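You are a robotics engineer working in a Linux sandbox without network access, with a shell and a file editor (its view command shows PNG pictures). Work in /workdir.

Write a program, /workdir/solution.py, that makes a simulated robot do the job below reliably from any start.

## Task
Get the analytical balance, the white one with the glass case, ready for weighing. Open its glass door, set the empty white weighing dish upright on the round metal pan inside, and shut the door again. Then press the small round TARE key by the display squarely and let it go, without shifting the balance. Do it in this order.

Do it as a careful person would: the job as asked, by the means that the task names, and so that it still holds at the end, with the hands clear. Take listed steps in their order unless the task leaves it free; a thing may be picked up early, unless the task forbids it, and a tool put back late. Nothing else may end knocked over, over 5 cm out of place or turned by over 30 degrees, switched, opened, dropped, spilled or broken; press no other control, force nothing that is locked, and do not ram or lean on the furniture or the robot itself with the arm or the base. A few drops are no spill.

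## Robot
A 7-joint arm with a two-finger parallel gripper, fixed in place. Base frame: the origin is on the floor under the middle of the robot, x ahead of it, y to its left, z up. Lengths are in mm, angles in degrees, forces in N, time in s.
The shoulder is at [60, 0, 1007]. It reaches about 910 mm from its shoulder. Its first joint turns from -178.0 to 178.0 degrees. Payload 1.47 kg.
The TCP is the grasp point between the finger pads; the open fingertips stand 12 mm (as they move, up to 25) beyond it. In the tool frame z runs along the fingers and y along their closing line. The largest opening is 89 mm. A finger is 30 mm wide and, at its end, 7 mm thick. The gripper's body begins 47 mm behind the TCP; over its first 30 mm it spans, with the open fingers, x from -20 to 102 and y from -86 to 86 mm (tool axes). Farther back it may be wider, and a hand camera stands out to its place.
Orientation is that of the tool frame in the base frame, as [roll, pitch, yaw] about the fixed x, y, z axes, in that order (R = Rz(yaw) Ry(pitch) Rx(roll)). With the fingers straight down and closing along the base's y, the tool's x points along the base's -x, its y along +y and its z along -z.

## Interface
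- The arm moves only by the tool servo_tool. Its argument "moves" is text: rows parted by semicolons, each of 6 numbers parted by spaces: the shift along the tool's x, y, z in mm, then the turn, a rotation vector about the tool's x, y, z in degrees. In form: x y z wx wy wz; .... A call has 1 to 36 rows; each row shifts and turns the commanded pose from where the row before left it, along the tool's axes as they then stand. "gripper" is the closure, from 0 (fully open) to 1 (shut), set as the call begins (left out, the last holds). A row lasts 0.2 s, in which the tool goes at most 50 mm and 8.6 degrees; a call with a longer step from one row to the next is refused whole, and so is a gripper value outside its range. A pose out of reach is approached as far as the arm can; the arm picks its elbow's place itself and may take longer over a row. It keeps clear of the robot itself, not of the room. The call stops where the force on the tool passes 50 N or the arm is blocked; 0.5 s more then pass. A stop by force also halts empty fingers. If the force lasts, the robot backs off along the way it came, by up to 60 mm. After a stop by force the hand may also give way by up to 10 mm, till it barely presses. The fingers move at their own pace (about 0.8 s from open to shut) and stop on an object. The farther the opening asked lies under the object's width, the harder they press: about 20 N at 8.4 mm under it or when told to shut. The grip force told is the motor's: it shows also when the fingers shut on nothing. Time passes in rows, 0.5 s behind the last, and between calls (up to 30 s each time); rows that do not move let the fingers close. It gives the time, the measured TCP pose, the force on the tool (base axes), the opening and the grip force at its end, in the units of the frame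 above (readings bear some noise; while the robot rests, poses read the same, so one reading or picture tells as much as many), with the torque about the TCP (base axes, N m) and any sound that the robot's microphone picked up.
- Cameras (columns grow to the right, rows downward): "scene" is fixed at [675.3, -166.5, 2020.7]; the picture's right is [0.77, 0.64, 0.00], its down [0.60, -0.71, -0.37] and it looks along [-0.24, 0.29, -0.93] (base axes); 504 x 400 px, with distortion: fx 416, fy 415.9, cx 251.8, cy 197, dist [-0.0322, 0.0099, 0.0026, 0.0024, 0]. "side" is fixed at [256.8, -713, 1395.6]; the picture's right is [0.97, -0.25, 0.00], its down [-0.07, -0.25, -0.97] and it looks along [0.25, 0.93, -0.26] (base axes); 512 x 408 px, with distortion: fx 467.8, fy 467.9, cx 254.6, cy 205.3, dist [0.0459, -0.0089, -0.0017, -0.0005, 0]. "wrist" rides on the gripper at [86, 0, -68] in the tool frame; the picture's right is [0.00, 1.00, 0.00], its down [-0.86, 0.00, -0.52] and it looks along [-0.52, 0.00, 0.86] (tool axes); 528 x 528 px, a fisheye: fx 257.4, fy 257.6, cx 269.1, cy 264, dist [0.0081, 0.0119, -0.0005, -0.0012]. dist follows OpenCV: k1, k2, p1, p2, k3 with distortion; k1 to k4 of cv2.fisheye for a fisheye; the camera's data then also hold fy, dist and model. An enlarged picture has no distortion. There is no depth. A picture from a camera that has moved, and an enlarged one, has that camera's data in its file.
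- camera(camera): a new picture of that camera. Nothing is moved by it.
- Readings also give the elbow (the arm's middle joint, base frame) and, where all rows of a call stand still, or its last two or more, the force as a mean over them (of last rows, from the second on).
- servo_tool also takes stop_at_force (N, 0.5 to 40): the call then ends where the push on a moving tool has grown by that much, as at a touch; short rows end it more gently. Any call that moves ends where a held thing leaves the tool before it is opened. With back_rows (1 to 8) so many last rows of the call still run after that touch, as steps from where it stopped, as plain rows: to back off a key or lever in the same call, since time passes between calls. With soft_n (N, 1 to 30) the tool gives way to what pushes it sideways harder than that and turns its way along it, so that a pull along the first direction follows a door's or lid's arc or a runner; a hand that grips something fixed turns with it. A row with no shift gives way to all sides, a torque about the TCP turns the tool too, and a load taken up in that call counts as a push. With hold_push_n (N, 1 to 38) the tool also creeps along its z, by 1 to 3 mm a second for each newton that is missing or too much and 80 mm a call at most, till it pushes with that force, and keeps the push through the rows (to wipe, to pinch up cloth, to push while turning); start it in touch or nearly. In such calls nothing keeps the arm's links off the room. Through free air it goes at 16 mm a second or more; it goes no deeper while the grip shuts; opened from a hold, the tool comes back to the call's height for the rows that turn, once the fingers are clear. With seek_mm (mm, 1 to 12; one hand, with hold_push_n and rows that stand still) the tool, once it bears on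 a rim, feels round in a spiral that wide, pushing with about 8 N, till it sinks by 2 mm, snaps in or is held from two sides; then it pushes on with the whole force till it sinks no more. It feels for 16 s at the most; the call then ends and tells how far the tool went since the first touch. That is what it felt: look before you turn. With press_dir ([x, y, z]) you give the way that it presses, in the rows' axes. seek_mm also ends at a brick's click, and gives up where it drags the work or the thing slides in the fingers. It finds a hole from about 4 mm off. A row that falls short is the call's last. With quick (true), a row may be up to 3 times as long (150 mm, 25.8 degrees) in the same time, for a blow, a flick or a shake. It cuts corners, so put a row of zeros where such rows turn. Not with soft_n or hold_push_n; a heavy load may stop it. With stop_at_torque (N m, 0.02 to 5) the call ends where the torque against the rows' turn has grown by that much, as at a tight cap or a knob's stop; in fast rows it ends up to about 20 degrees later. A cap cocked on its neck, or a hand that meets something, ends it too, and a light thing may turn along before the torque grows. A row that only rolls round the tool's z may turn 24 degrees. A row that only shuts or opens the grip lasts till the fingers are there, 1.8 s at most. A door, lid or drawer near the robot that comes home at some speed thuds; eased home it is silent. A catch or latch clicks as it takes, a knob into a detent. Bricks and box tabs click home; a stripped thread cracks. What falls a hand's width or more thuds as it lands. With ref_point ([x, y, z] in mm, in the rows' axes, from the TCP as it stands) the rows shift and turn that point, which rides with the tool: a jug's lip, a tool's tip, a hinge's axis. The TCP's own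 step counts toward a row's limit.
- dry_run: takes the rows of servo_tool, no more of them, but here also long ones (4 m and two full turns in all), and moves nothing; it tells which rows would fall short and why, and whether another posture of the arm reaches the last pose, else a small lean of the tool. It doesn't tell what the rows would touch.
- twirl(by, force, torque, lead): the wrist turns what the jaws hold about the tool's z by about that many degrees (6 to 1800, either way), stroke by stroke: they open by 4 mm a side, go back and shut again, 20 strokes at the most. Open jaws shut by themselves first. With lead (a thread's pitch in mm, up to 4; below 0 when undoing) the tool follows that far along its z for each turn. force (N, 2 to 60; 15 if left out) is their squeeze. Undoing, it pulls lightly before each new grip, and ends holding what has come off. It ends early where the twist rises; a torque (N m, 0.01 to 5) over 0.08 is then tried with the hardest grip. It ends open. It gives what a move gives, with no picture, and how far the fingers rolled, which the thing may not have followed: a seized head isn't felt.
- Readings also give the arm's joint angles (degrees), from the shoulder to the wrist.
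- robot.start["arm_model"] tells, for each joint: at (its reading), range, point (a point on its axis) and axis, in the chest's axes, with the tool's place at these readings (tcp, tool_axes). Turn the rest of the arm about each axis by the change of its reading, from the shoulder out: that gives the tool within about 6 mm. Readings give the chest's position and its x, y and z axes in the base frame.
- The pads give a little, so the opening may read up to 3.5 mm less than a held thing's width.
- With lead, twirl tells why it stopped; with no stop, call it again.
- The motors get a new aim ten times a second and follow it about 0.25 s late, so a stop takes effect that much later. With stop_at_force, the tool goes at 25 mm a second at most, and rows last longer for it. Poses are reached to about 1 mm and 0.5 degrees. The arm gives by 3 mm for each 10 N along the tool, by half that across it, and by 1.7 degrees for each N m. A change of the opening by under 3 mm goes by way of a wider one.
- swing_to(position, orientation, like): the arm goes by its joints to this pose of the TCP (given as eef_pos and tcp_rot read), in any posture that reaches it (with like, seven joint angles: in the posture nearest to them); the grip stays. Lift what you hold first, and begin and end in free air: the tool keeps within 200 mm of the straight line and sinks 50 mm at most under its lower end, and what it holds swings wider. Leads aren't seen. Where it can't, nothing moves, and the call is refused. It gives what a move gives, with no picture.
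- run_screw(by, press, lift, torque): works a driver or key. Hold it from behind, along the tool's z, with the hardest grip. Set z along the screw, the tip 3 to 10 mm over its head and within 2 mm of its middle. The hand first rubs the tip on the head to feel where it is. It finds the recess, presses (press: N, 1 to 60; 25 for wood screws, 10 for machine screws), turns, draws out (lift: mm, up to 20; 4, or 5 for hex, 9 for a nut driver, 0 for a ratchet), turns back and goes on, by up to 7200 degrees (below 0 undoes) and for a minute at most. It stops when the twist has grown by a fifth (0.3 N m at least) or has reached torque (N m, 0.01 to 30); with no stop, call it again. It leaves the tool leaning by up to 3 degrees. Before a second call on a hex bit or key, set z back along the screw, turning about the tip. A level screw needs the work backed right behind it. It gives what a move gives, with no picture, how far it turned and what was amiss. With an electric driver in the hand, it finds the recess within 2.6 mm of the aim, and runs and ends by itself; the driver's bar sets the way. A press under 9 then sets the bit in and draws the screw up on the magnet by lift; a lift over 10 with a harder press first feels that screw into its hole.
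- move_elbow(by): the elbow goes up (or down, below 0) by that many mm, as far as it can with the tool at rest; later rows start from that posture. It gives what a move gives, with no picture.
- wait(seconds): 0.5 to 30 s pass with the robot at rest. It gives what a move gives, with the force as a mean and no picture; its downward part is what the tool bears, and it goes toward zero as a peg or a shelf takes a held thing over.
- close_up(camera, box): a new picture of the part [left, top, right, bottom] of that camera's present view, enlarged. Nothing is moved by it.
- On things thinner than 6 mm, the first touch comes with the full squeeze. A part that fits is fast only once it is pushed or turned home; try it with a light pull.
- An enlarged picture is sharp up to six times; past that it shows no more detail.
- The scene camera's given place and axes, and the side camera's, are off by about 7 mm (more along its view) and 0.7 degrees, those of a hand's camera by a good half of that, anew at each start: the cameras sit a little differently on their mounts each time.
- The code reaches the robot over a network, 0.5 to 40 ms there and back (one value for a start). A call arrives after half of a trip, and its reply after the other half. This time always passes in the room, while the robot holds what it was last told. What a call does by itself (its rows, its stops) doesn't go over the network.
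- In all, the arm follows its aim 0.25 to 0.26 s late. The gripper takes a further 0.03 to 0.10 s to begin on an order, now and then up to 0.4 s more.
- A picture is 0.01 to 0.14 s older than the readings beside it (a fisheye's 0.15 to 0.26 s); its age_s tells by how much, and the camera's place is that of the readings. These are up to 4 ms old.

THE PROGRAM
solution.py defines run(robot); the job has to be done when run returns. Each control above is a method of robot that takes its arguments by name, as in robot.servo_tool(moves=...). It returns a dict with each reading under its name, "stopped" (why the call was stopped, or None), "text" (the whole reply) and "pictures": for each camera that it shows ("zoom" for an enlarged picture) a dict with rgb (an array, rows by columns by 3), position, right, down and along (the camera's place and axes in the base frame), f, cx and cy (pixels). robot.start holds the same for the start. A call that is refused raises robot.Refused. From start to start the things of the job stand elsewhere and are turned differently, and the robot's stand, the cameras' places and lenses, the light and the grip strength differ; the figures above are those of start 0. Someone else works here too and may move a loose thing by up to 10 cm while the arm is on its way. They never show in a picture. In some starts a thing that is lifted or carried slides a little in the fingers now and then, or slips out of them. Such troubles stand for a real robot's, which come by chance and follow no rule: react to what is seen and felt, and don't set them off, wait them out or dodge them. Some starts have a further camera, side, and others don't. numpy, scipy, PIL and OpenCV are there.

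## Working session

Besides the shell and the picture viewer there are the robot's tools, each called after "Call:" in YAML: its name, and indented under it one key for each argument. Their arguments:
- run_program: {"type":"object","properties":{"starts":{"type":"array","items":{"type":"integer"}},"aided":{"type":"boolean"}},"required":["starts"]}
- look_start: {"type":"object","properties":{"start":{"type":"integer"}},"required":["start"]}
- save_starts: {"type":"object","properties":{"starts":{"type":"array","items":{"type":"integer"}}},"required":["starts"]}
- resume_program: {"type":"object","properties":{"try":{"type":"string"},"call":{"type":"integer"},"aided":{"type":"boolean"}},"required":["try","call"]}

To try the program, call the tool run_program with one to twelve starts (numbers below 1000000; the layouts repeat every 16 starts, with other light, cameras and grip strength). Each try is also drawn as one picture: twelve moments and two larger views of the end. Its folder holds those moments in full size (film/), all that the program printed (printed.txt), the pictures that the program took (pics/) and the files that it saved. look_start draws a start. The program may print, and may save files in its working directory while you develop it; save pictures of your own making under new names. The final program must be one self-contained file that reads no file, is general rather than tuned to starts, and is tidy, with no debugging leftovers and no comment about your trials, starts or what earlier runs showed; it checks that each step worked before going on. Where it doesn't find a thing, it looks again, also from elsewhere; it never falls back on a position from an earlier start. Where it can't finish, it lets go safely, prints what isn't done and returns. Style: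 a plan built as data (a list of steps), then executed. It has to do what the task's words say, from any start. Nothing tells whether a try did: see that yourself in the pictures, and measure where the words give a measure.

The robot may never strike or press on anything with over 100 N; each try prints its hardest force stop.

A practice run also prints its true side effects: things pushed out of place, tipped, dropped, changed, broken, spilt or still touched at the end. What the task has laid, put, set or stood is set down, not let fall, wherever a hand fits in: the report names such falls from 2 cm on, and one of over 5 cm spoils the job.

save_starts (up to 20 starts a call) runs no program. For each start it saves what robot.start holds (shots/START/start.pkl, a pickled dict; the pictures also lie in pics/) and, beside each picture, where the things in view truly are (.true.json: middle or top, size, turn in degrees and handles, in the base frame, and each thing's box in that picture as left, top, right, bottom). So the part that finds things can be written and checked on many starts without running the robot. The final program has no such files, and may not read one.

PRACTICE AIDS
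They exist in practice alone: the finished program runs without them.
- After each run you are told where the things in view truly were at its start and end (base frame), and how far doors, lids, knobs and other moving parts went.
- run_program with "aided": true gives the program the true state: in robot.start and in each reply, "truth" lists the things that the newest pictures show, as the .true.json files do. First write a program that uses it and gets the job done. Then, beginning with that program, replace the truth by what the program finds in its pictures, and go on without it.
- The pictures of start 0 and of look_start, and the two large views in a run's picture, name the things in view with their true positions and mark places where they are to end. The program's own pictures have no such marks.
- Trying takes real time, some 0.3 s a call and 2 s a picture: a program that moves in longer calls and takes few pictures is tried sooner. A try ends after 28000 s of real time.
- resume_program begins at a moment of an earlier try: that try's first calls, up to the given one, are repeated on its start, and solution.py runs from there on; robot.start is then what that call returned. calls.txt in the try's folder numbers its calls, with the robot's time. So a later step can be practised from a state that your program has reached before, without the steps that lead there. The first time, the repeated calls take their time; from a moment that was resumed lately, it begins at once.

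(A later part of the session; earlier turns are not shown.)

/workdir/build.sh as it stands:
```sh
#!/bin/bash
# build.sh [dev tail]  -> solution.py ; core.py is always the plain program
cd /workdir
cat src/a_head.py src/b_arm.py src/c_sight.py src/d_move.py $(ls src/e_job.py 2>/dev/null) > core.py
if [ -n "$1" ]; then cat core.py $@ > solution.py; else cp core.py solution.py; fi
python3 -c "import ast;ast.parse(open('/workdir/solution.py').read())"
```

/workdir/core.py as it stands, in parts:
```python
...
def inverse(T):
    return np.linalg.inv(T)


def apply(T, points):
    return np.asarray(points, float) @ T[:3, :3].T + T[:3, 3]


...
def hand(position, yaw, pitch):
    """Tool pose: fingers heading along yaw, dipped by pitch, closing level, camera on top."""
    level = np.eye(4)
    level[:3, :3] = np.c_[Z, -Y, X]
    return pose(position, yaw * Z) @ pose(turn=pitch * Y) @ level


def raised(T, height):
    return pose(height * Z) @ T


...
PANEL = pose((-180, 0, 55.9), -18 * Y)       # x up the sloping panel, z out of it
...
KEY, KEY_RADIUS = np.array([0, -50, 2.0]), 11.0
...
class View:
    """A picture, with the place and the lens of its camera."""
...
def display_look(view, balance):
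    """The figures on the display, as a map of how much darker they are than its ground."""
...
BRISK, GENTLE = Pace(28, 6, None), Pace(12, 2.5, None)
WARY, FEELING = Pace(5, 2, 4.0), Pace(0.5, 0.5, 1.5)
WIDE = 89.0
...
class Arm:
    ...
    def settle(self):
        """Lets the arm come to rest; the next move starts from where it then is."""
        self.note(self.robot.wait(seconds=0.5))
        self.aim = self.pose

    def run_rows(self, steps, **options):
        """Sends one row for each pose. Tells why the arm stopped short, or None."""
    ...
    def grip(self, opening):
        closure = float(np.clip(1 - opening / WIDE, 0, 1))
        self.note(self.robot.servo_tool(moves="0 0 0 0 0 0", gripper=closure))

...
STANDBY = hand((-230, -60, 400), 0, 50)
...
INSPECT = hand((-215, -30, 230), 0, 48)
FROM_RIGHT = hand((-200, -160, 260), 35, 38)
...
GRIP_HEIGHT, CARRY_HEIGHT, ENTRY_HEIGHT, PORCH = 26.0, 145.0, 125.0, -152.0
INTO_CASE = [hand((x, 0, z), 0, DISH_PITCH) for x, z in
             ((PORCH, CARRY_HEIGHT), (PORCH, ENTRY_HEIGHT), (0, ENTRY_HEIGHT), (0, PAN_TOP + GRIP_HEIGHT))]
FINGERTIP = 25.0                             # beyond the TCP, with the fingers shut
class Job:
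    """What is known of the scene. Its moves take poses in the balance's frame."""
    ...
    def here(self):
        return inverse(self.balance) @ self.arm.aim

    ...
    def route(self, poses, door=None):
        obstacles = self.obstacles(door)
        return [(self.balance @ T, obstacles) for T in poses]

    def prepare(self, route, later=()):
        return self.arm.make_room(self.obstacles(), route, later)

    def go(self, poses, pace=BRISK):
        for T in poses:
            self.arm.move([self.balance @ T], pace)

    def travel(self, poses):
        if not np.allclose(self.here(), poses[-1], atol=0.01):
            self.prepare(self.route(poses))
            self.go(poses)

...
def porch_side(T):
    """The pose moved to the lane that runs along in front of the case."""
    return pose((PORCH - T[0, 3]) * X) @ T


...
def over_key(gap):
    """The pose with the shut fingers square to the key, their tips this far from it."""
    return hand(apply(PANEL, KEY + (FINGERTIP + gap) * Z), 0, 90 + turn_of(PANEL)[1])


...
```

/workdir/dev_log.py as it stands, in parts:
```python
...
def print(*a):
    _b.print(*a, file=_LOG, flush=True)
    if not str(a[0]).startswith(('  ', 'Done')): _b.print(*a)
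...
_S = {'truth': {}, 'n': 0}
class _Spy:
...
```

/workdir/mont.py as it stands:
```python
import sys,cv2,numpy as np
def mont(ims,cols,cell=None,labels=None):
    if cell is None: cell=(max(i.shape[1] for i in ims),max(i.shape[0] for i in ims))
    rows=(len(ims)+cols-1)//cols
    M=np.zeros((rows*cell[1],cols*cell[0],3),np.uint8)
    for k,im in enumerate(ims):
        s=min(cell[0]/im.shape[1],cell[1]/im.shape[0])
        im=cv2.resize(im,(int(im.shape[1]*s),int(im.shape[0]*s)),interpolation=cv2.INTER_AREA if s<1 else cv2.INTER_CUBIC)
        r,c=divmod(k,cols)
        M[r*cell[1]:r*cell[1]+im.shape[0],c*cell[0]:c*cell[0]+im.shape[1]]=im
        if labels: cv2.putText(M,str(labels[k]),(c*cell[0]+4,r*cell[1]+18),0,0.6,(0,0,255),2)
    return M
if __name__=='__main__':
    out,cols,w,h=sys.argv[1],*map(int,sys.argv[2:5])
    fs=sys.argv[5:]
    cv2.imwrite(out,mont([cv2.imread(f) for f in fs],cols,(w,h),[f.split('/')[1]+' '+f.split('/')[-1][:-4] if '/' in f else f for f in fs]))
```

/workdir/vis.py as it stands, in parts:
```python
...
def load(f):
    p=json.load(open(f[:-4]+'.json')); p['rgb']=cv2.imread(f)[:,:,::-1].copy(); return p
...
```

View /workdir/runs/008_start202/film.png

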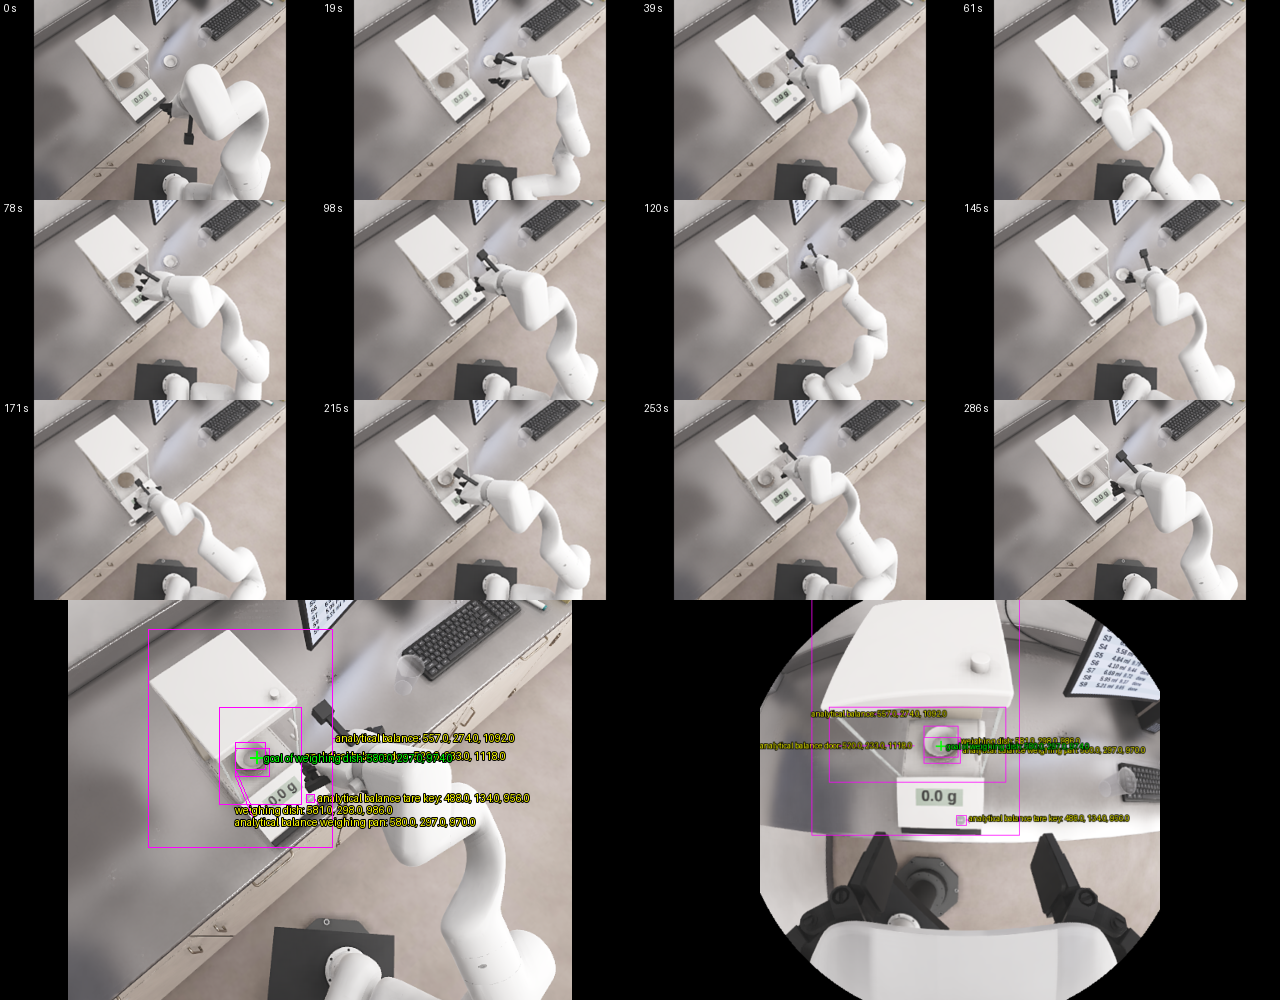

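```bash
cd /workdir && sed -n 76,100p runs/008_start202/calls.txt | cut -c1-170; ls runs/008_start202/pics | grep wrist.png | tr '\n' ' '
```

```text
76 117.3 s wait
77 117.4 s camera
78 119.6 s servo_tool
79 120.6 s wait
80 120.7 s camera
81 122.2 s servo_tool
82 124.8 s servo_tool
83 127.8 s servo_tool
84 131.2 s servo_tool
85 132.3 s wait
86 133.3 s wait
87 134.3 s servo_tool
88 137.4 s servo_tool
89 140.0 s servo_tool
90 140.7 s servo_tool
91 141.8 s wait
92 141.8 s camera
93 143.9 s servo_tool
94 145.0 s wait
95 145.0 s camera
96 151.0 s servo_tool
97 152.2 s servo_tool
98 153.2 s wait
99 153.2 s camera
100 155.3 s servo_tool
000_wrist.png 010_wrist.png 014_wrist.png 017_wrist.png 021_wrist.png 024_wrist.png 030_wrist.png 057_wrist.png 077_wrist.png 080_wrist.png 084_wrist.png 087_wrist.png 092_wrist.png 095_wrist.png 099_wrist.png 113_wrist.png 117_wrist.png 122_wrist.png 125_wrist.png 128_wrist.png 139_wrist.png 151_wrist.png 156_wrist.png 176_wrist.png 195_wrist.png 198_wrist.png 201_wrist.png 214_wrist.png 
```

Call:
save_starts:
  starts: [202]

```text
shots/202: start.pkl, pics/000_scene.true.json, pics/000_wrist.true.json, pics/000_side.true.json
```

```bash
cd /workdir && cat > mkstate.py <<'EOF'
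# mkstate.py run  -> dev_state.py with the job's knowledge for resuming that run
import sys,pickle,cache,numpy as np,core as c,vis
run=sys.argv[1]; d=cache.get(run); st=pickle.load(open(f"shots/{d['s']}/start.pkl",'rb'))
look=c.display_look(c.View(vis.load(d['fs'][4]),d['mount']),d['B'])
pickle.dump(dict(B=d['B'],mount=d['mount'],arm_model=st['arm_model'],chest=st['chest position'],look=look),open('/workdir/my/state.pkl','wb'))
print(d['sup'])
EOF
python3 mkstate.py runs/008_start202
cat > dev_resume.py <<'EOF'

import pickle as _p
def _resume(robot, door=97.5):
    st = _p.load(open('/workdir/my/state.pkl', 'rb'))
    spy = _Spy(robot); spy.start = dict(robot.start, arm_model=st['arm_model']); spy.start['chest position'] = st['chest']
    job = Job(spy); job.balance, job.mount, job.door, job.empty_look = st['B'], st['mount'], door, st['look']
    job.arm.settle()
    return job
def _dish_truth(job):
    t = _S['truth'].get('weighing dish')
    print('TRUTH', apply(inverse(job.balance), t['centre']), {k: v for k, v in t.items() if k not in ('centre', 'name', 'box', 'handles')})
EOF
cat > dev_drop.py <<'EOF'
def run(robot):
    job = _resume(robot); arm = job.arm
    x, y, z = DROP
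    job.go([hand((PORCH, min(y, 0), 145), 0, 50)], GENTLE)
    if y == 0: job.prepare(job.route(INTO_CASE[1:3]))
    job.go([hand((PORCH, y, z), 0, 50), hand((x, y, z), 0, 50)], GENTLE)
    arm.grip(WIDE); arm.settle()
    job.go([hand((x, y, z + 20), 0, 50), hand((PORCH, y, z + 30), 0, 50)], GENTLE)
    for T in (INSPECT, FROM_RIGHT, hand((-200, 20, 250), -15, 45), STANDBY):
        job.travel([T]); job.look()
    _dish_truth(job)
EOF
drop(){ echo "DROP=($1)" > my/drop.py; ./build.sh dev_log.py dev_resume.py my/drop.py dev_drop.py; }; drop -152,-105,145
```

```text
[0.93043478 0.95454545 0.99159664 0.93548387 0.99099099]
```

Call:
resume_program:
  try: "008_start202"
  call: 81
  aided: true

```text
start 202: the program ran to its end; ended at 147 s after 20 calls; force stops 0; side effects: weigh dish was dropped, not set down; picture: runs/010_start202/film.png
truly, at the start (base frame, mm): analytical balance door middle [520.0, 233.0, 1118.0], turned to 0.0 degrees (shut 0.0, open 100.0); weighing dish middle [740.0, 64.0, 912.0], turned 1.0 degrees; analytical balance pan top [580.0, 297.0, 974.0], turned 45.0 degrees; analytical balance tare key middle [488.0, 134.0, 956.0], slid to -0.0 (shut 0.0, open 2.0)
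truly, at the end (base frame, mm): analytical balance door middle [369.0, 244.0, 1118.0], turned to 100.0 degrees (shut 0.0, open 100.0); weighing dish middle [541.0, 56.0, 912.0], turned 60.0 degrees; analytical balance pan top [580.0, 297.0, 974.0], turned 45.0 degrees; analytical balance tare key middle [488.0, 134.0, 956.0], slid to -0.0 (shut 0.0, open 2.0); analytical balance middle [557.0, 274.0, 1092.0], turned 45.0 degrees; analytical balance weighing pan middle [580.0, 297.0, 970.0], slid to -0.0 (shut 0.0, open 1.0)
truly, parts that move: analytical balance door turns from 0 (shut) to 100 (open) degrees: 0 at the start, 0 to 100 on the way, 100 at the end; analytical balance tare key slides from 0 (shut) to 2 (open) mm: -0 at the start, -0 to -0 on the way, -0 at the end; analytical balance weighing pan slides from 0 (shut) to 1 (open) mm: -0 at the start, -0 to -0 on the way, -0 at the end; archive drawer slides from 0 (shut) to 380 (open) mm: 0 at the start, 0 to 0 on the way, 0 at the end; storage drawer slides from 0 (shut) to 380 (open) mm: 0 at the start, 0 to 0 on the way, 0 at the end
TRUTH [-198.7 -143.1   11.7] {'size': [80.0, 76.0, 24.0], 'yaw': 60.0, 'tilt': 0, 'foot_top_z': [900.0, 924.0]}
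```

```bash
cd /workdir && sed -i 's/hand((-200, 20, 250), -15, 45), STANDBY/hand((-160, -20, 200), 0, 45), STANDBY/' dev_drop.py && cat > drop.sh <<'EOF'
cd /workdir; echo "DROP=($1)" > my/drop.py; ./build.sh dev_log.py dev_resume.py my/drop.py dev_drop.py
EOF
chmod +x drop.sh; ./drop.sh -152,-50,145
```

```text
(no output)
```

Call:
resume_program:
  try: "008_start202"
  call: 81
  aided: true

```text
start 202: the program ran to its end; ended at 147 s after 20 calls; force stops 0; side effects: weigh dish was dropped, not set down; picture: runs/011_start202/film.png
truly, at the start (base frame, mm): analytical balance door middle [520.0, 233.0, 1118.0], turned to 0.0 degrees (shut 0.0, open 100.0); weighing dish middle [740.0, 64.0, 912.0], turned 1.0 degrees; analytical balance pan top [580.0, 297.0, 974.0], turned 45.0 degrees; analytical balance tare key middle [488.0, 134.0, 956.0], slid to -0.0 (shut 0.0, open 2.0)
truly, at the end (base frame, mm): analytical balance door middle [369.0, 245.0, 1118.0], turned to 98.4 degrees (shut 0.0, open 100.0); weighing dish middle [355.0, -38.0, 12.0], turned -120.0 degrees; analytical balance pan top [578.0, 298.0, 974.0], turned 44.0 degrees; analytical balance tare key middle [484.0, 136.0, 956.0], slid to -0.0 (shut 0.0, open 2.0); analytical balance middle [555.0, 275.0, 1092.0], turned 44.0 degrees; analytical balance weighing pan middle [578.0, 298.0, 970.0], slid to -0.0 (shut 0.0, open 1.0)
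truly, parts that move: analytical balance door turns from 0 (shut) to 100 (open) degrees: 0 at the start, 0 to 98.4 on the way, 98.4 at the end; analytical balance tare key slides from 0 (shut) to 2 (open) mm: -0 at the start, -0 to -0 on the way, -0 at the end; storage drawer slides from 0 (shut) to 380 (open) mm: 0 at the start, 0 to 0 on the way, 0 at the end; analytical balance weighing pan slides from 0 (shut) to 1 (open) mm: -0 at the start, -0 to -0 on the way, -0 at the end; archive drawer slides from 0 (shut) to 380 (open) mm: 0 at the start, 0 to 0 on the way, 0 at the end
TRUTH [-396.7  -78.1 -888.3] {'size': [80.0, 76.0, 24.0], 'yaw': -120.0, 'tilt': 0, 'foot_top_z': [0.0, 24.0]}
```

```bash
cd /workdir && ./drop.sh -100,0,125
```

```text
(no output)
```

Call:
resume_program:
  try: "008_start202"
  call: 81
  aided: true

```text
start 202: the program crashed; ended at 133 s after 5 calls; force stops 1, the hardest at 50 N; side effects: fine balance was pushed out of place; fine balance is still touched; weigh dish is still touched; picture: runs/012_start202/film.png
truly, at the start (base frame, mm): analytical balance door middle [520.0, 233.0, 1118.0], turned to 0.0 degrees (shut 0.0, open 100.0); weighing dish middle [740.0, 64.0, 912.0], turned 1.0 degrees; analytical balance pan top [580.0, 297.0, 974.0], turned 45.0 degrees; analytical balance tare key middle [488.0, 134.0, 956.0], slid to -0.0 (shut 0.0, open 2.0)
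truly, at the end (base frame, mm): analytical balance door middle [302.0, 407.0, 1118.0], turned to 99.8 degrees (shut 0.0, open 100.0); weighing dish middle [488.0, 187.0, 1013.0], turned 17.0 degrees; analytical balance pan top [509.0, 341.0, 974.0], turned 13.0 degrees; analytical balance tare key middle [345.0, 251.0, 956.0], slid to -0.0 (shut 0.0, open 2.0); analytical balance weighing pan middle [509.0, 341.0, 970.0], slid to -0.0 (shut 0.0, open 1.0); analytical balance middle [478.0, 334.0, 1092.0], turned 13.0 degrees; archive drawer middle [446.0, 354.0, 747.0], slid to 0.0 (shut 0.0, open 380.0)
truly, parts that move: analytical balance door turns from 0 (shut) to 100 (open) degrees: 0 at the start, 0 to 100 on the way, 99.8 at the end; analytical balance tare key slides from 0 (shut) to 2 (open) mm: -0 at the start, -0 to -0 on the way, -0 at the end; storage drawer slides from 0 (shut) to 380 (open) mm: 0 at the start, 0 to 0 on the way, 0 at the end; analytical balance weighing pan slides from 0 (shut) to 1 (open) mm: -0 at the start, -0 to -0 on the way, -0 at the end; archive drawer slides from 0 (shut) to 380 (open) mm: 0 at the start, 0 to 0 on the way, 0 at the end
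Traceback (most recent call last):
  File "solution.py", line 1166, in run
    job.go([hand((PORCH, y, z), 0, 50), hand((x, y, z), 0, 50)], GENTLE)
    ~~~~~~^^^^^^^^^^^^^^^^^^^^^^^^^^^^^^^^^^^^^^^^^^^^^^^^^^^^^^^^^^^^^^
  File "solution.py", line 663, in go
    self.arm.move([self.balance @ T], pace)
    ~~~~~~~~~~~~~^^^^^^^^^^^^^^^^^^^^^^^^^^
  File "solution.py", line 551, in move
    raise Trouble(f"a move was cut short: {why}")
<run_path>.Trouble: a move was cut short: stopped in row 3: the force on the tool passed its limit at 50 N (the readings are from after the stop); the commanded pose is now the measured one
```

```bash
cd /workdir && ./drop.sh -60,0,125
```

```text
(no output)
```

Call:
resume_program:
  try: "008_start202"
  call: 81
  aided: true

```text
start 202: the program crashed; ended at 133 s after 5 calls; force stops 1, the hardest at 50 N; side effects: fine balance was pushed out of place; fine balance is still touched; weigh dish is still touched; picture: runs/013_start202/film.png
truly, at the start (base frame, mm): analytical balance door middle [520.0, 233.0, 1118.0], turned to 0.0 degrees (shut 0.0, open 100.0); weighing dish middle [740.0, 64.0, 912.0], turned 1.0 degrees; analytical balance pan top [580.0, 297.0, 974.0], turned 45.0 degrees; analytical balance tare key middle [488.0, 134.0, 956.0], slid to -0.0 (shut 0.0, open 2.0)
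truly, at the end (base frame, mm): analytical balance door middle [303.0, 413.0, 1118.0], turned to 100.0 degrees (shut 0.0, open 100.0); weighing dish middle [498.0, 194.0, 1012.0], turned 18.0 degrees; analytical balance pan top [509.0, 345.0, 974.0], turned 13.0 degrees; analytical balance tare key middle [344.0, 257.0, 956.0], slid to -0.0 (shut 0.0, open 2.0); analytical balance weighing pan middle [509.0, 345.0, 970.0], slid to -0.0 (shut 0.0, open 1.0); analytical balance middle [477.0, 338.0, 1092.0], turned 13.0 degrees; archive drawer middle [446.0, 354.0, 747.0], slid to 0.0 (shut 0.0, open 380.0)
truly, parts that move: analytical balance door turns from 0 (shut) to 100 (open) degrees: 0 at the start, 0 to 100 on the way, 100 at the end; analytical balance tare key slides from 0 (shut) to 2 (open) mm: -0 at the start, -0 to -0 on the way, -0 at the end; storage drawer slides from 0 (shut) to 380 (open) mm: 0 at the start, 0 to 0 on the way, 0 at the end; analytical balance weighing pan slides from 0 (shut) to 1 (open) mm: -0 at the start, -0 to -0 on the way, -0 at the end; archive drawer slides from 0 (shut) to 380 (open) mm: 0 at the start, 0 to 0 on the way, 0 at the end
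Traceback (most recent call last):
  File "solution.py", line 1166, in run
    job.go([hand((PORCH, y, z), 0, 50), hand((x, y, z), 0, 50)], GENTLE)
    ~~~~~~^^^^^^^^^^^^^^^^^^^^^^^^^^^^^^^^^^^^^^^^^^^^^^^^^^^^^^^^^^^^^^
  File "solution.py", line 663, in go
    self.arm.move([self.balance @ T], pace)
    ~~~~~~~~~~~~~^^^^^^^^^^^^^^^^^^^^^^^^^^
  File "solution.py", line 551, in move
    raise Trouble(f"a move was cut short: {why}")
<run_path>.Trouble: a move was cut short: stopped in row 5: the force on the tool passed its limit at 50 N (the readings are from after the stop); the commanded pose is now the measured one
```

```bash
cd /workdir && cat > dev_drop.py <<'EOF'
def run(robot):
    job = _resume(robot); arm = job.arm
    x, y, z = DROP
    up = raised(job.here(), 119); lane = min(x, -140)
    job.go([up, porch_side(up), hand((lane, -170, max(z, 125)), 0, 50), hand((lane, y, max(z, 125)), 0, 50)], GENTLE)
    if y == 0: job.prepare(job.route(INTO_CASE[1:3]))
    job.go([hand((x, y, z), 0, 50)], GENTLE)
    arm.grip(WIDE); arm.settle()
    job.go([hand((x, y, z + 20), 0, 50), hand((PORCH, y, z + 30), 0, 50)], GENTLE)
    for T in (INSPECT, FROM_RIGHT, hand((-160, -20, 200), 0, 45), STANDBY):
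        job.travel([T]); job.look()
    _dish_truth(job)
EOF
./drop.sh -135,-40,110
```

```text
(no output)
```

Call:
resume_program:
  try: "008_start202"
  call: 81
  aided: true

```text
start 202: the program ran to its end; ended at 151 s after 22 calls; force stops 0; side effects: none; picture: runs/014_start202/film.png
truly, at the start (base frame, mm): analytical balance door middle [520.0, 233.0, 1118.0], turned to 0.0 degrees (shut 0.0, open 100.0); weighing dish middle [740.0, 64.0, 912.0], turned 1.0 degrees; analytical balance pan top [580.0, 297.0, 974.0], turned 45.0 degrees; analytical balance tare key middle [488.0, 134.0, 956.0], slid to -0.0 (shut 0.0, open 2.0)
truly, at the end (base frame, mm): analytical balance door middle [371.0, 242.0, 1118.0], turned to 98.1 degrees (shut 0.0, open 100.0); weighing dish middle [500.0, 163.0, 978.0], turned 12.0 degrees; analytical balance pan top [580.0, 297.0, 974.0], turned 45.0 degrees; analytical balance tare key middle [488.0, 134.0, 956.0], slid to -0.0 (shut 0.0, open 2.0); analytical balance middle [557.0, 274.0, 1092.0], turned 45.0 degrees; analytical balance weighing pan middle [580.0, 297.0, 970.0], slid to -0.0 (shut 0.0, open 1.0)
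truly, parts that move: analytical balance door turns from 0 (shut) to 100 (open) degrees: 0 at the start, 0 to 98.1 on the way, 98.1 at the end; analytical balance tare key slides from 0 (shut) to 2 (open) mm: -0 at the start, -0 to -0 on the way, -0 at the end; storage drawer slides from 0 (shut) to 380 (open) mm: 0 at the start, 0 to 0 on the way, 0 at the end; analytical balance weighing pan slides from 0 (shut) to 1 (open) mm: -0 at the start, -0 to -0 on the way, -0 at the end; archive drawer slides from 0 (shut) to 380 (open) mm: 0 at the start, 0 to 0 on the way, 0 at the end
TRUTH [-152.1  -38.4   77.7] {'size': [80.0, 76.0, 24.0], 'yaw': 12.0, 'tilt': 17, 'foot_top_z': [950.0, 1005.0]}
```

```bash
cd /workdir && ./drop.sh -95,0,125
```

```text
(no output)
```

Call:
resume_program:
  try: "008_start202"
  call: 81
  aided: true

```text
start 202: the program ran to its end; ended at 154 s after 22 calls; force stops 0; side effects: weigh dish tipped; weigh dish was dropped, not set down; picture: runs/015_start202/film.png
truly, at the start (base frame, mm): analytical balance door middle [520.0, 233.0, 1118.0], turned to 0.0 degrees (shut 0.0, open 100.0); weighing dish middle [740.0, 64.0, 912.0], turned 1.0 degrees; analytical balance pan top [580.0, 297.0, 974.0], turned 45.0 degrees; analytical balance tare key middle [488.0, 134.0, 956.0], slid to -0.0 (shut 0.0, open 2.0)
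truly, at the end (base frame, mm): analytical balance door middle [371.0, 242.0, 1118.0], turned to 98.1 degrees (shut 0.0, open 100.0); weighing dish middle [338.0, 53.0, 12.0], turned -81.0 degrees; analytical balance pan top [580.0, 297.0, 974.0], turned 45.0 degrees; analytical balance tare key middle [488.0, 134.0, 956.0], slid to -0.0 (shut 0.0, open 2.0); analytical balance middle [557.0, 274.0, 1092.0], turned 45.0 degrees; analytical balance weighing pan middle [580.0, 297.0, 970.0], slid to -0.0 (shut 0.0, open 1.0)
truly, parts that move: analytical balance door turns from 0 (shut) to 100 (open) degrees: 0 at the start, 0 to 98.1 on the way, 98.1 at the end; analytical balance tare key slides from 0 (shut) to 2 (open) mm: -0 at the start, -0 to -0 on the way, -0 at the end; storage drawer slides from 0 (shut) to 380 (open) mm: 0 at the start, 0 to 0 on the way, 0 at the end; analytical balance weighing pan slides from 0 (shut) to 1 (open) mm: -0 at the start, -0 to -0 on the way, -0 at the end; archive drawer slides from 0 (shut) to 380 (open) mm: 0 at the start, 0 to 0 on the way, 0 at the end
TRUTH [-344.4   -1.7 -888.3] {'size': [80.0, 76.0, 24.0], 'yaw': -81.0, 'tilt': 180, 'foot_top_z': [0.0, 24.0]}
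```

```bash
cd /workdir && ./drop.sh -55,0,125
```

```text
(no output)
```

Call:
resume_program:
  try: "008_start202"
  call: 81
  aided: true

```text
start 202: the program ran to its end; ended at 155 s after 22 calls; force stops 0; side effects: none; picture: runs/016_start202/film.png
truly, at the start (base frame, mm): analytical balance door middle [520.0, 233.0, 1118.0], turned to 0.0 degrees (shut 0.0, open 100.0); weighing dish middle [740.0, 64.0, 912.0], turned 1.0 degrees; analytical balance pan top [580.0, 297.0, 974.0], turned 45.0 degrees; analytical balance tare key middle [488.0, 134.0, 956.0], slid to -0.0 (shut 0.0, open 2.0)
truly, at the end (base frame, mm): analytical balance door middle [371.0, 242.0, 1118.0], turned to 98.1 degrees (shut 0.0, open 100.0); weighing dish middle [548.0, 264.0, 986.0], turned 10.0 degrees; analytical balance pan top [580.0, 297.0, 974.0], turned 45.0 degrees; analytical balance tare key middle [488.0, 134.0, 956.0], slid to -0.0 (shut 0.0, open 2.0); analytical balance middle [557.0, 274.0, 1092.0], turned 45.0 degrees; analytical balance weighing pan middle [580.0, 297.0, 970.0], slid to 0.0 (shut 0.0, open 1.0)
truly, parts that move: analytical balance door turns from 0 (shut) to 100 (open) degrees: 0 at the start, 0 to 98.1 on the way, 98.1 at the end; analytical balance tare key slides from 0 (shut) to 2 (open) mm: -0 at the start, -0 to -0 on the way, -0 at the end; storage drawer slides from 0 (shut) to 380 (open) mm: 0 at the start, 0 to 0 on the way, 0 at the end; analytical balance weighing pan slides from 0 (shut) to 1 (open) mm: -0 at the start, -0 to -0 on the way, 0 at the end; archive drawer slides from 0 (shut) to 380 (open) mm: 0 at the start, 0 to 0 on the way, 0 at the end
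TRUTH [-46.7  -0.9  85.7] {'size': [80.0, 76.0, 24.0], 'yaw': 10.0, 'tilt': 11, 'foot_top_z': [963.0, 1008.0]}
```

```bash
cd /workdir && python3 mont.py my/m.png 4 460 460 $(ls runs/014_start202/pics/*_wrist.png | tail -4) $(ls runs/016_start202/pics/*_wrist.png | tail -4)
```

```text
(no output)
```

View /workdir/my/m.png

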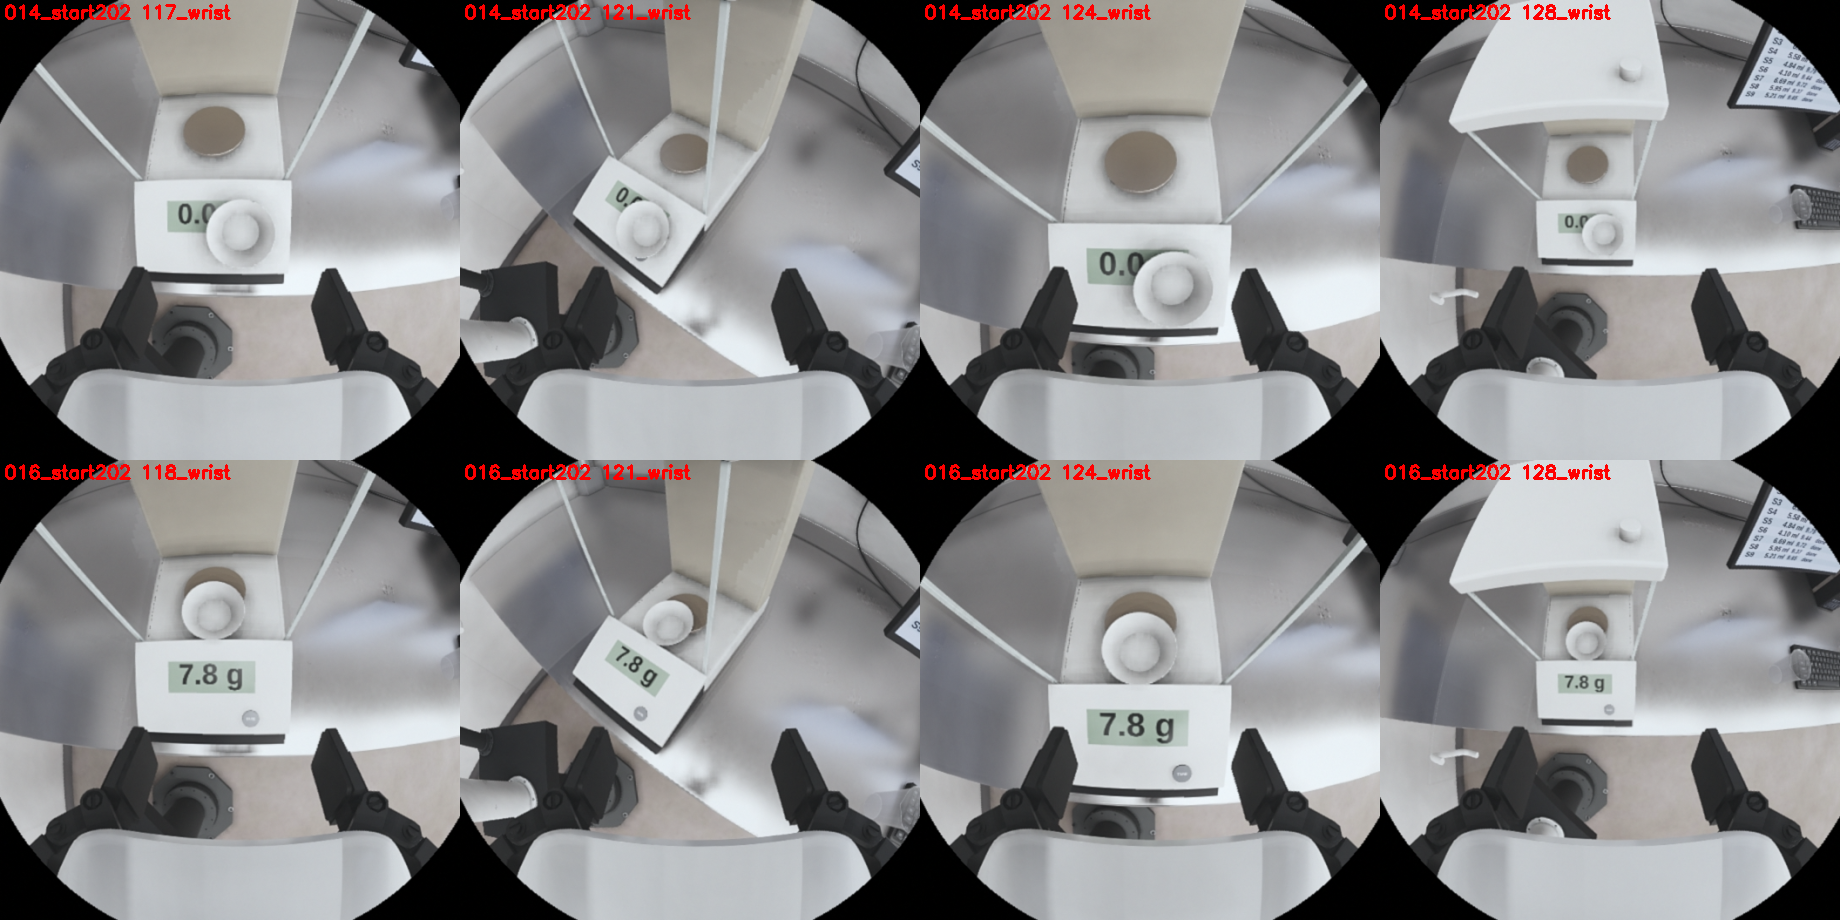

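```bash
cd /workdir && tail -14 runs/008_start202/calls.txt | tr '\n' ';'; cat > dev_key.py <<'EOF'
def run(robot):
    job = _resume(robot, 0.0); arm = job.arm
    job.go([over_key(3)], WARY); arm.settle(); f0 = arm.force
    n = job.balance[:3, :3] @ PANEL[:3, 2]
    for gap in [*np.arange(2, -5, -0.5), *np.arange(-4, 2, 1.0)]:
        arm.run_rows([job.balance @ over_key(gap)] * 3)
        heard = [l for l in arm.told.split('\n') if 'heard' in l]
        tip = apply(inverse(job.balance @ PANEL) @ arm.pose, FINGERTIP * Z) - KEY
        print('gap %.1f tip' % gap, tip, 'F %.1f' % ((arm.force - f0) @ n), heard)
    job.go([over_key(45)])
EOF
./build.sh dev_log.py dev_resume.py dev_key.py
```

```text
168 266.5 s wait;169 266.6 s camera;170 267.9 s servo_tool;171 269.4 s servo_tool;172 270.5 s wait;173 272.8 s servo_tool;174 273.9 s wait;175 277.9 s servo_tool;176 279.2 s servo_tool;177 280.6 s servo_tool;178 282.1 s servo_tool;179 283.2 s wait;180 283.2 s camera;181 285.5 s servo_tool;
```

Call:
resume_program:
  try: "008_start202"
  call: 174
  aided: true

```text
start 202: the program crashed; ended at 277 s after 4 calls; force stops 3, the hardest at 51 N; side effects: fine balance is still touched; picture: runs/017_start202/film.png
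truly, at the start (base frame, mm): analytical balance door middle [520.0, 233.0, 1118.0], turned to 0.0 degrees (shut 0.0, open 100.0); weighing dish middle [740.0, 64.0, 912.0], turned 1.0 degrees; analytical balance pan top [580.0, 297.0, 974.0], turned 45.0 degrees; analytical balance tare key middle [488.0, 134.0, 956.0], slid to -0.0 (shut 0.0, open 2.0)
truly, at the end (base frame, mm): analytical balance door middle [343.0, 286.0, 1118.0], turned to 100.0 degrees (shut 0.0, open 100.0); weighing dish middle [701.0, 97.0, 912.0], turned 7.0 degrees; analytical balance pan top [559.0, 304.0, 974.0], turned 36.0 degrees; analytical balance tare key middle [442.0, 158.0, 956.0], slid to -0.0 (shut 0.0, open 2.0); analytical balance weighing pan middle [559.0, 304.0, 970.0], slid to -0.0 (shut 0.0, open 1.0); analytical balance middle [533.0, 285.0, 1092.0], turned 36.0 degrees; archive drawer middle [446.0, 354.0, 747.0], slid to 0.0 (shut 0.0, open 380.0)
truly, parts that move: analytical balance door turns from 0 (shut) to 100 (open) degrees: 0 at the start, 0 to 100 on the way, 100 at the end; analytical balance tare key slides from 0 (shut) to 2 (open) mm: -0 at the start, -0 to -0 on the way, -0 at the end; storage drawer slides from 0 (shut) to 380 (open) mm: 0 at the start, 0 to 0 on the way, 0 at the end; analytical balance weighing pan slides from 0 (shut) to 1 (open) mm: -0 at the start, -0 to -0 on the way, -0 at the end; archive drawer slides from 0 (shut) to 380 (open) mm: 0 at the start, 0 to 0 on the way, 0 at the end
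Traceback (most recent call last):
  File "solution.py", line 1162, in run
    job.go([over_key(3)], WARY); arm.settle(); f0 = arm.force
    ~~~~~~^^^^^^^^^^^^^^^^^^^^^
  File "solution.py", line 663, in go
    self.arm.move([self.balance @ T], pace)
    ~~~~~~~~~~~~~^^^^^^^^^^^^^^^^^^^^^^^^^^
  File "solution.py", line 551, in move
    raise Trouble(f"a move was cut short: {why}")
<run_path>.Trouble: a move was cut short: stopped in row 2: the force on the tool changed by as much as was asked; the commanded pose now lies on the row's line, as far along as the tool got
```

Call:
save_starts:
  starts: [761]

```text
shots/761: start.pkl, pics/000_scene.true.json, pics/000_wrist.true.json, pics/000_side.true.json
```

```bash
cd /workdir && python3 mkstate.py runs/008_start761; tail -12 runs/008_start761/calls.txt | tr '\n' ';'; grep -n "fit\|touch" runs/008_start761/log.txt | cut -c1-100
```

```text
[0.91818182 0.92727273 0.98319328 0.91935484 0.99099099]
144 231.2 s servo_tool;145 232.8 s servo_tool;146 233.8 s wait;147 236.2 s servo_tool;148 237.2 s wait;149 241.5 s servo_tool;150 242.9 s servo_tool;151 244.2 s servo_tool;152 245.8 s servo_tool;153 246.8 s wait;154 246.8 s camera;155 249.4 s servo_tool;11:   #73 fit [-119.5 -275.     0.5] t0 s0.96 err 1.6
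12:   #76 fit [-119.6 -275.2   -0.5] t0 s0.96 err 1.2
13:   #79 fit [-119.7 -274.9   -0.1] t0 s1.00 err 1.1
14:   #88 fit [-0.3 -0.2 98.2] t3 s0.92 err 1.0
24:   #149 servo_tool t242 at [-189.6  -50.8   92.7] F [-0.6 -0.1 -0.2] open 0.0 ['a touch in row 13
```

Call:
resume_program:
  try: "008_start761"
  call: 148
  aided: true

```text
start 761: the program ran to its end; ended at 264 s after 24 calls; force stops 0; side effects: none; picture: runs/019_start761/film.png
truly, at the start (base frame, mm): analytical balance door middle [520.0, 233.0, 1118.0], turned to 0.0 degrees (shut 0.0, open 100.0); weighing dish middle [690.0, 18.0, 912.0], turned -24.0 degrees; analytical balance pan top [580.0, 297.0, 974.0], turned 45.0 degrees; analytical balance tare key middle [488.0, 134.0, 956.0], slid to -0.0 (shut 0.0, open 2.0)
truly, at the end (base frame, mm): analytical balance door middle [520.0, 233.0, 1118.0], turned to 0.0 degrees (shut 0.0, open 100.0); weighing dish middle [579.0, 297.0, 986.0], turned -9.0 degrees; analytical balance pan top [580.0, 297.0, 974.0], turned 45.0 degrees; analytical balance tare key middle [488.0, 134.0, 956.0], slid to -0.0 (shut 0.0, open 2.0); analytical balance weighing pan middle [580.0, 297.0, 970.0], slid to 0.0 (shut 0.0, open 1.0); analytical balance middle [557.0, 274.0, 1092.0], turned 45.0 degrees; archive drawer middle [446.0, 354.0, 747.0], slid to 0.0 (shut 0.0, open 380.0); plastic beaker middle [868.0, 48.0, 956.0], turned 145.0 degrees
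truly, parts that move: analytical balance door turns from 0 (shut) to 100 (open) degrees: 0 at the start, 0 to 97 on the way, 0 at the end; analytical balance tare key slides from 0 (shut) to 2 (open) mm: -0 at the start, -0 to 2 on the way, -0 at the end; analytical balance weighing pan slides from 0 (shut) to 1 (open) mm: -0 at the start, -0 to 0.1 on the way, 0 at the end; archive drawer slides from 0 (shut) to 380 (open) mm: 0 at the start, 0 to 0 on the way, 0 at the end; storage drawer slides from 0 (shut) to 380 (open) mm: 0 at the start, 0 to 0 on the way, 0 at the end
gap 2.0 tip [ 0.7 -0.1  1.8] F -0.3 []
gap 1.5 tip [ 0.8 -0.1  1.8] F -0.4 []
gap 1.0 tip [ 0.3 -0.9  2. ] F -0.4 []
gap 0.5 tip [ 0.3 -0.9  1.9] F -0.5 []
gap 0.0 tip [-0.1 -1.   1. ] F -0.6 []
gap -0.5 tip [ 0.5 -1.   0.4] F -0.2 []
gap -1.0 tip [ 0.2 -0.8 -0.6] F -0.4 []
gap -1.5 tip [ 0.6 -0.2 -1.4] F 0.8 []
gap -2.0 tip [ 0.5 -0.1 -1.4] F 0.7 []
gap -2.5 tip [ 0.4 -0.1 -1.8] F 1.1 []
gap -3.0 tip [ 0.9 -0.  -2. ] F 2.1 ['heard: click, click']
gap -3.5 tip [ 1.   0.  -2.3] F 1.8 []
gap -4.0 tip [ 1.   0.4 -2.5] F 2.3 []
gap -4.5 tip [ 1.   0.5 -2.5] F 2.2 []
gap -4.0 tip [ 1.   0.4 -2.5] F 3.8 []
gap -3.0 tip [ 0.8  0.3 -2.4] F 2.2 []
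gap -2.0 tip [ 0.1 -0.4 -2.1] F 1.4 ['heard: click']
gap -1.0 tip [ 0.3 -0.5 -0.5] F 0.7 []
gap 0.0 tip [ 0.8 -0.5  0.5] F -0.3 []
gap 1.0 tip [ 1.1 -0.3  1.3] F -0.5 []
```

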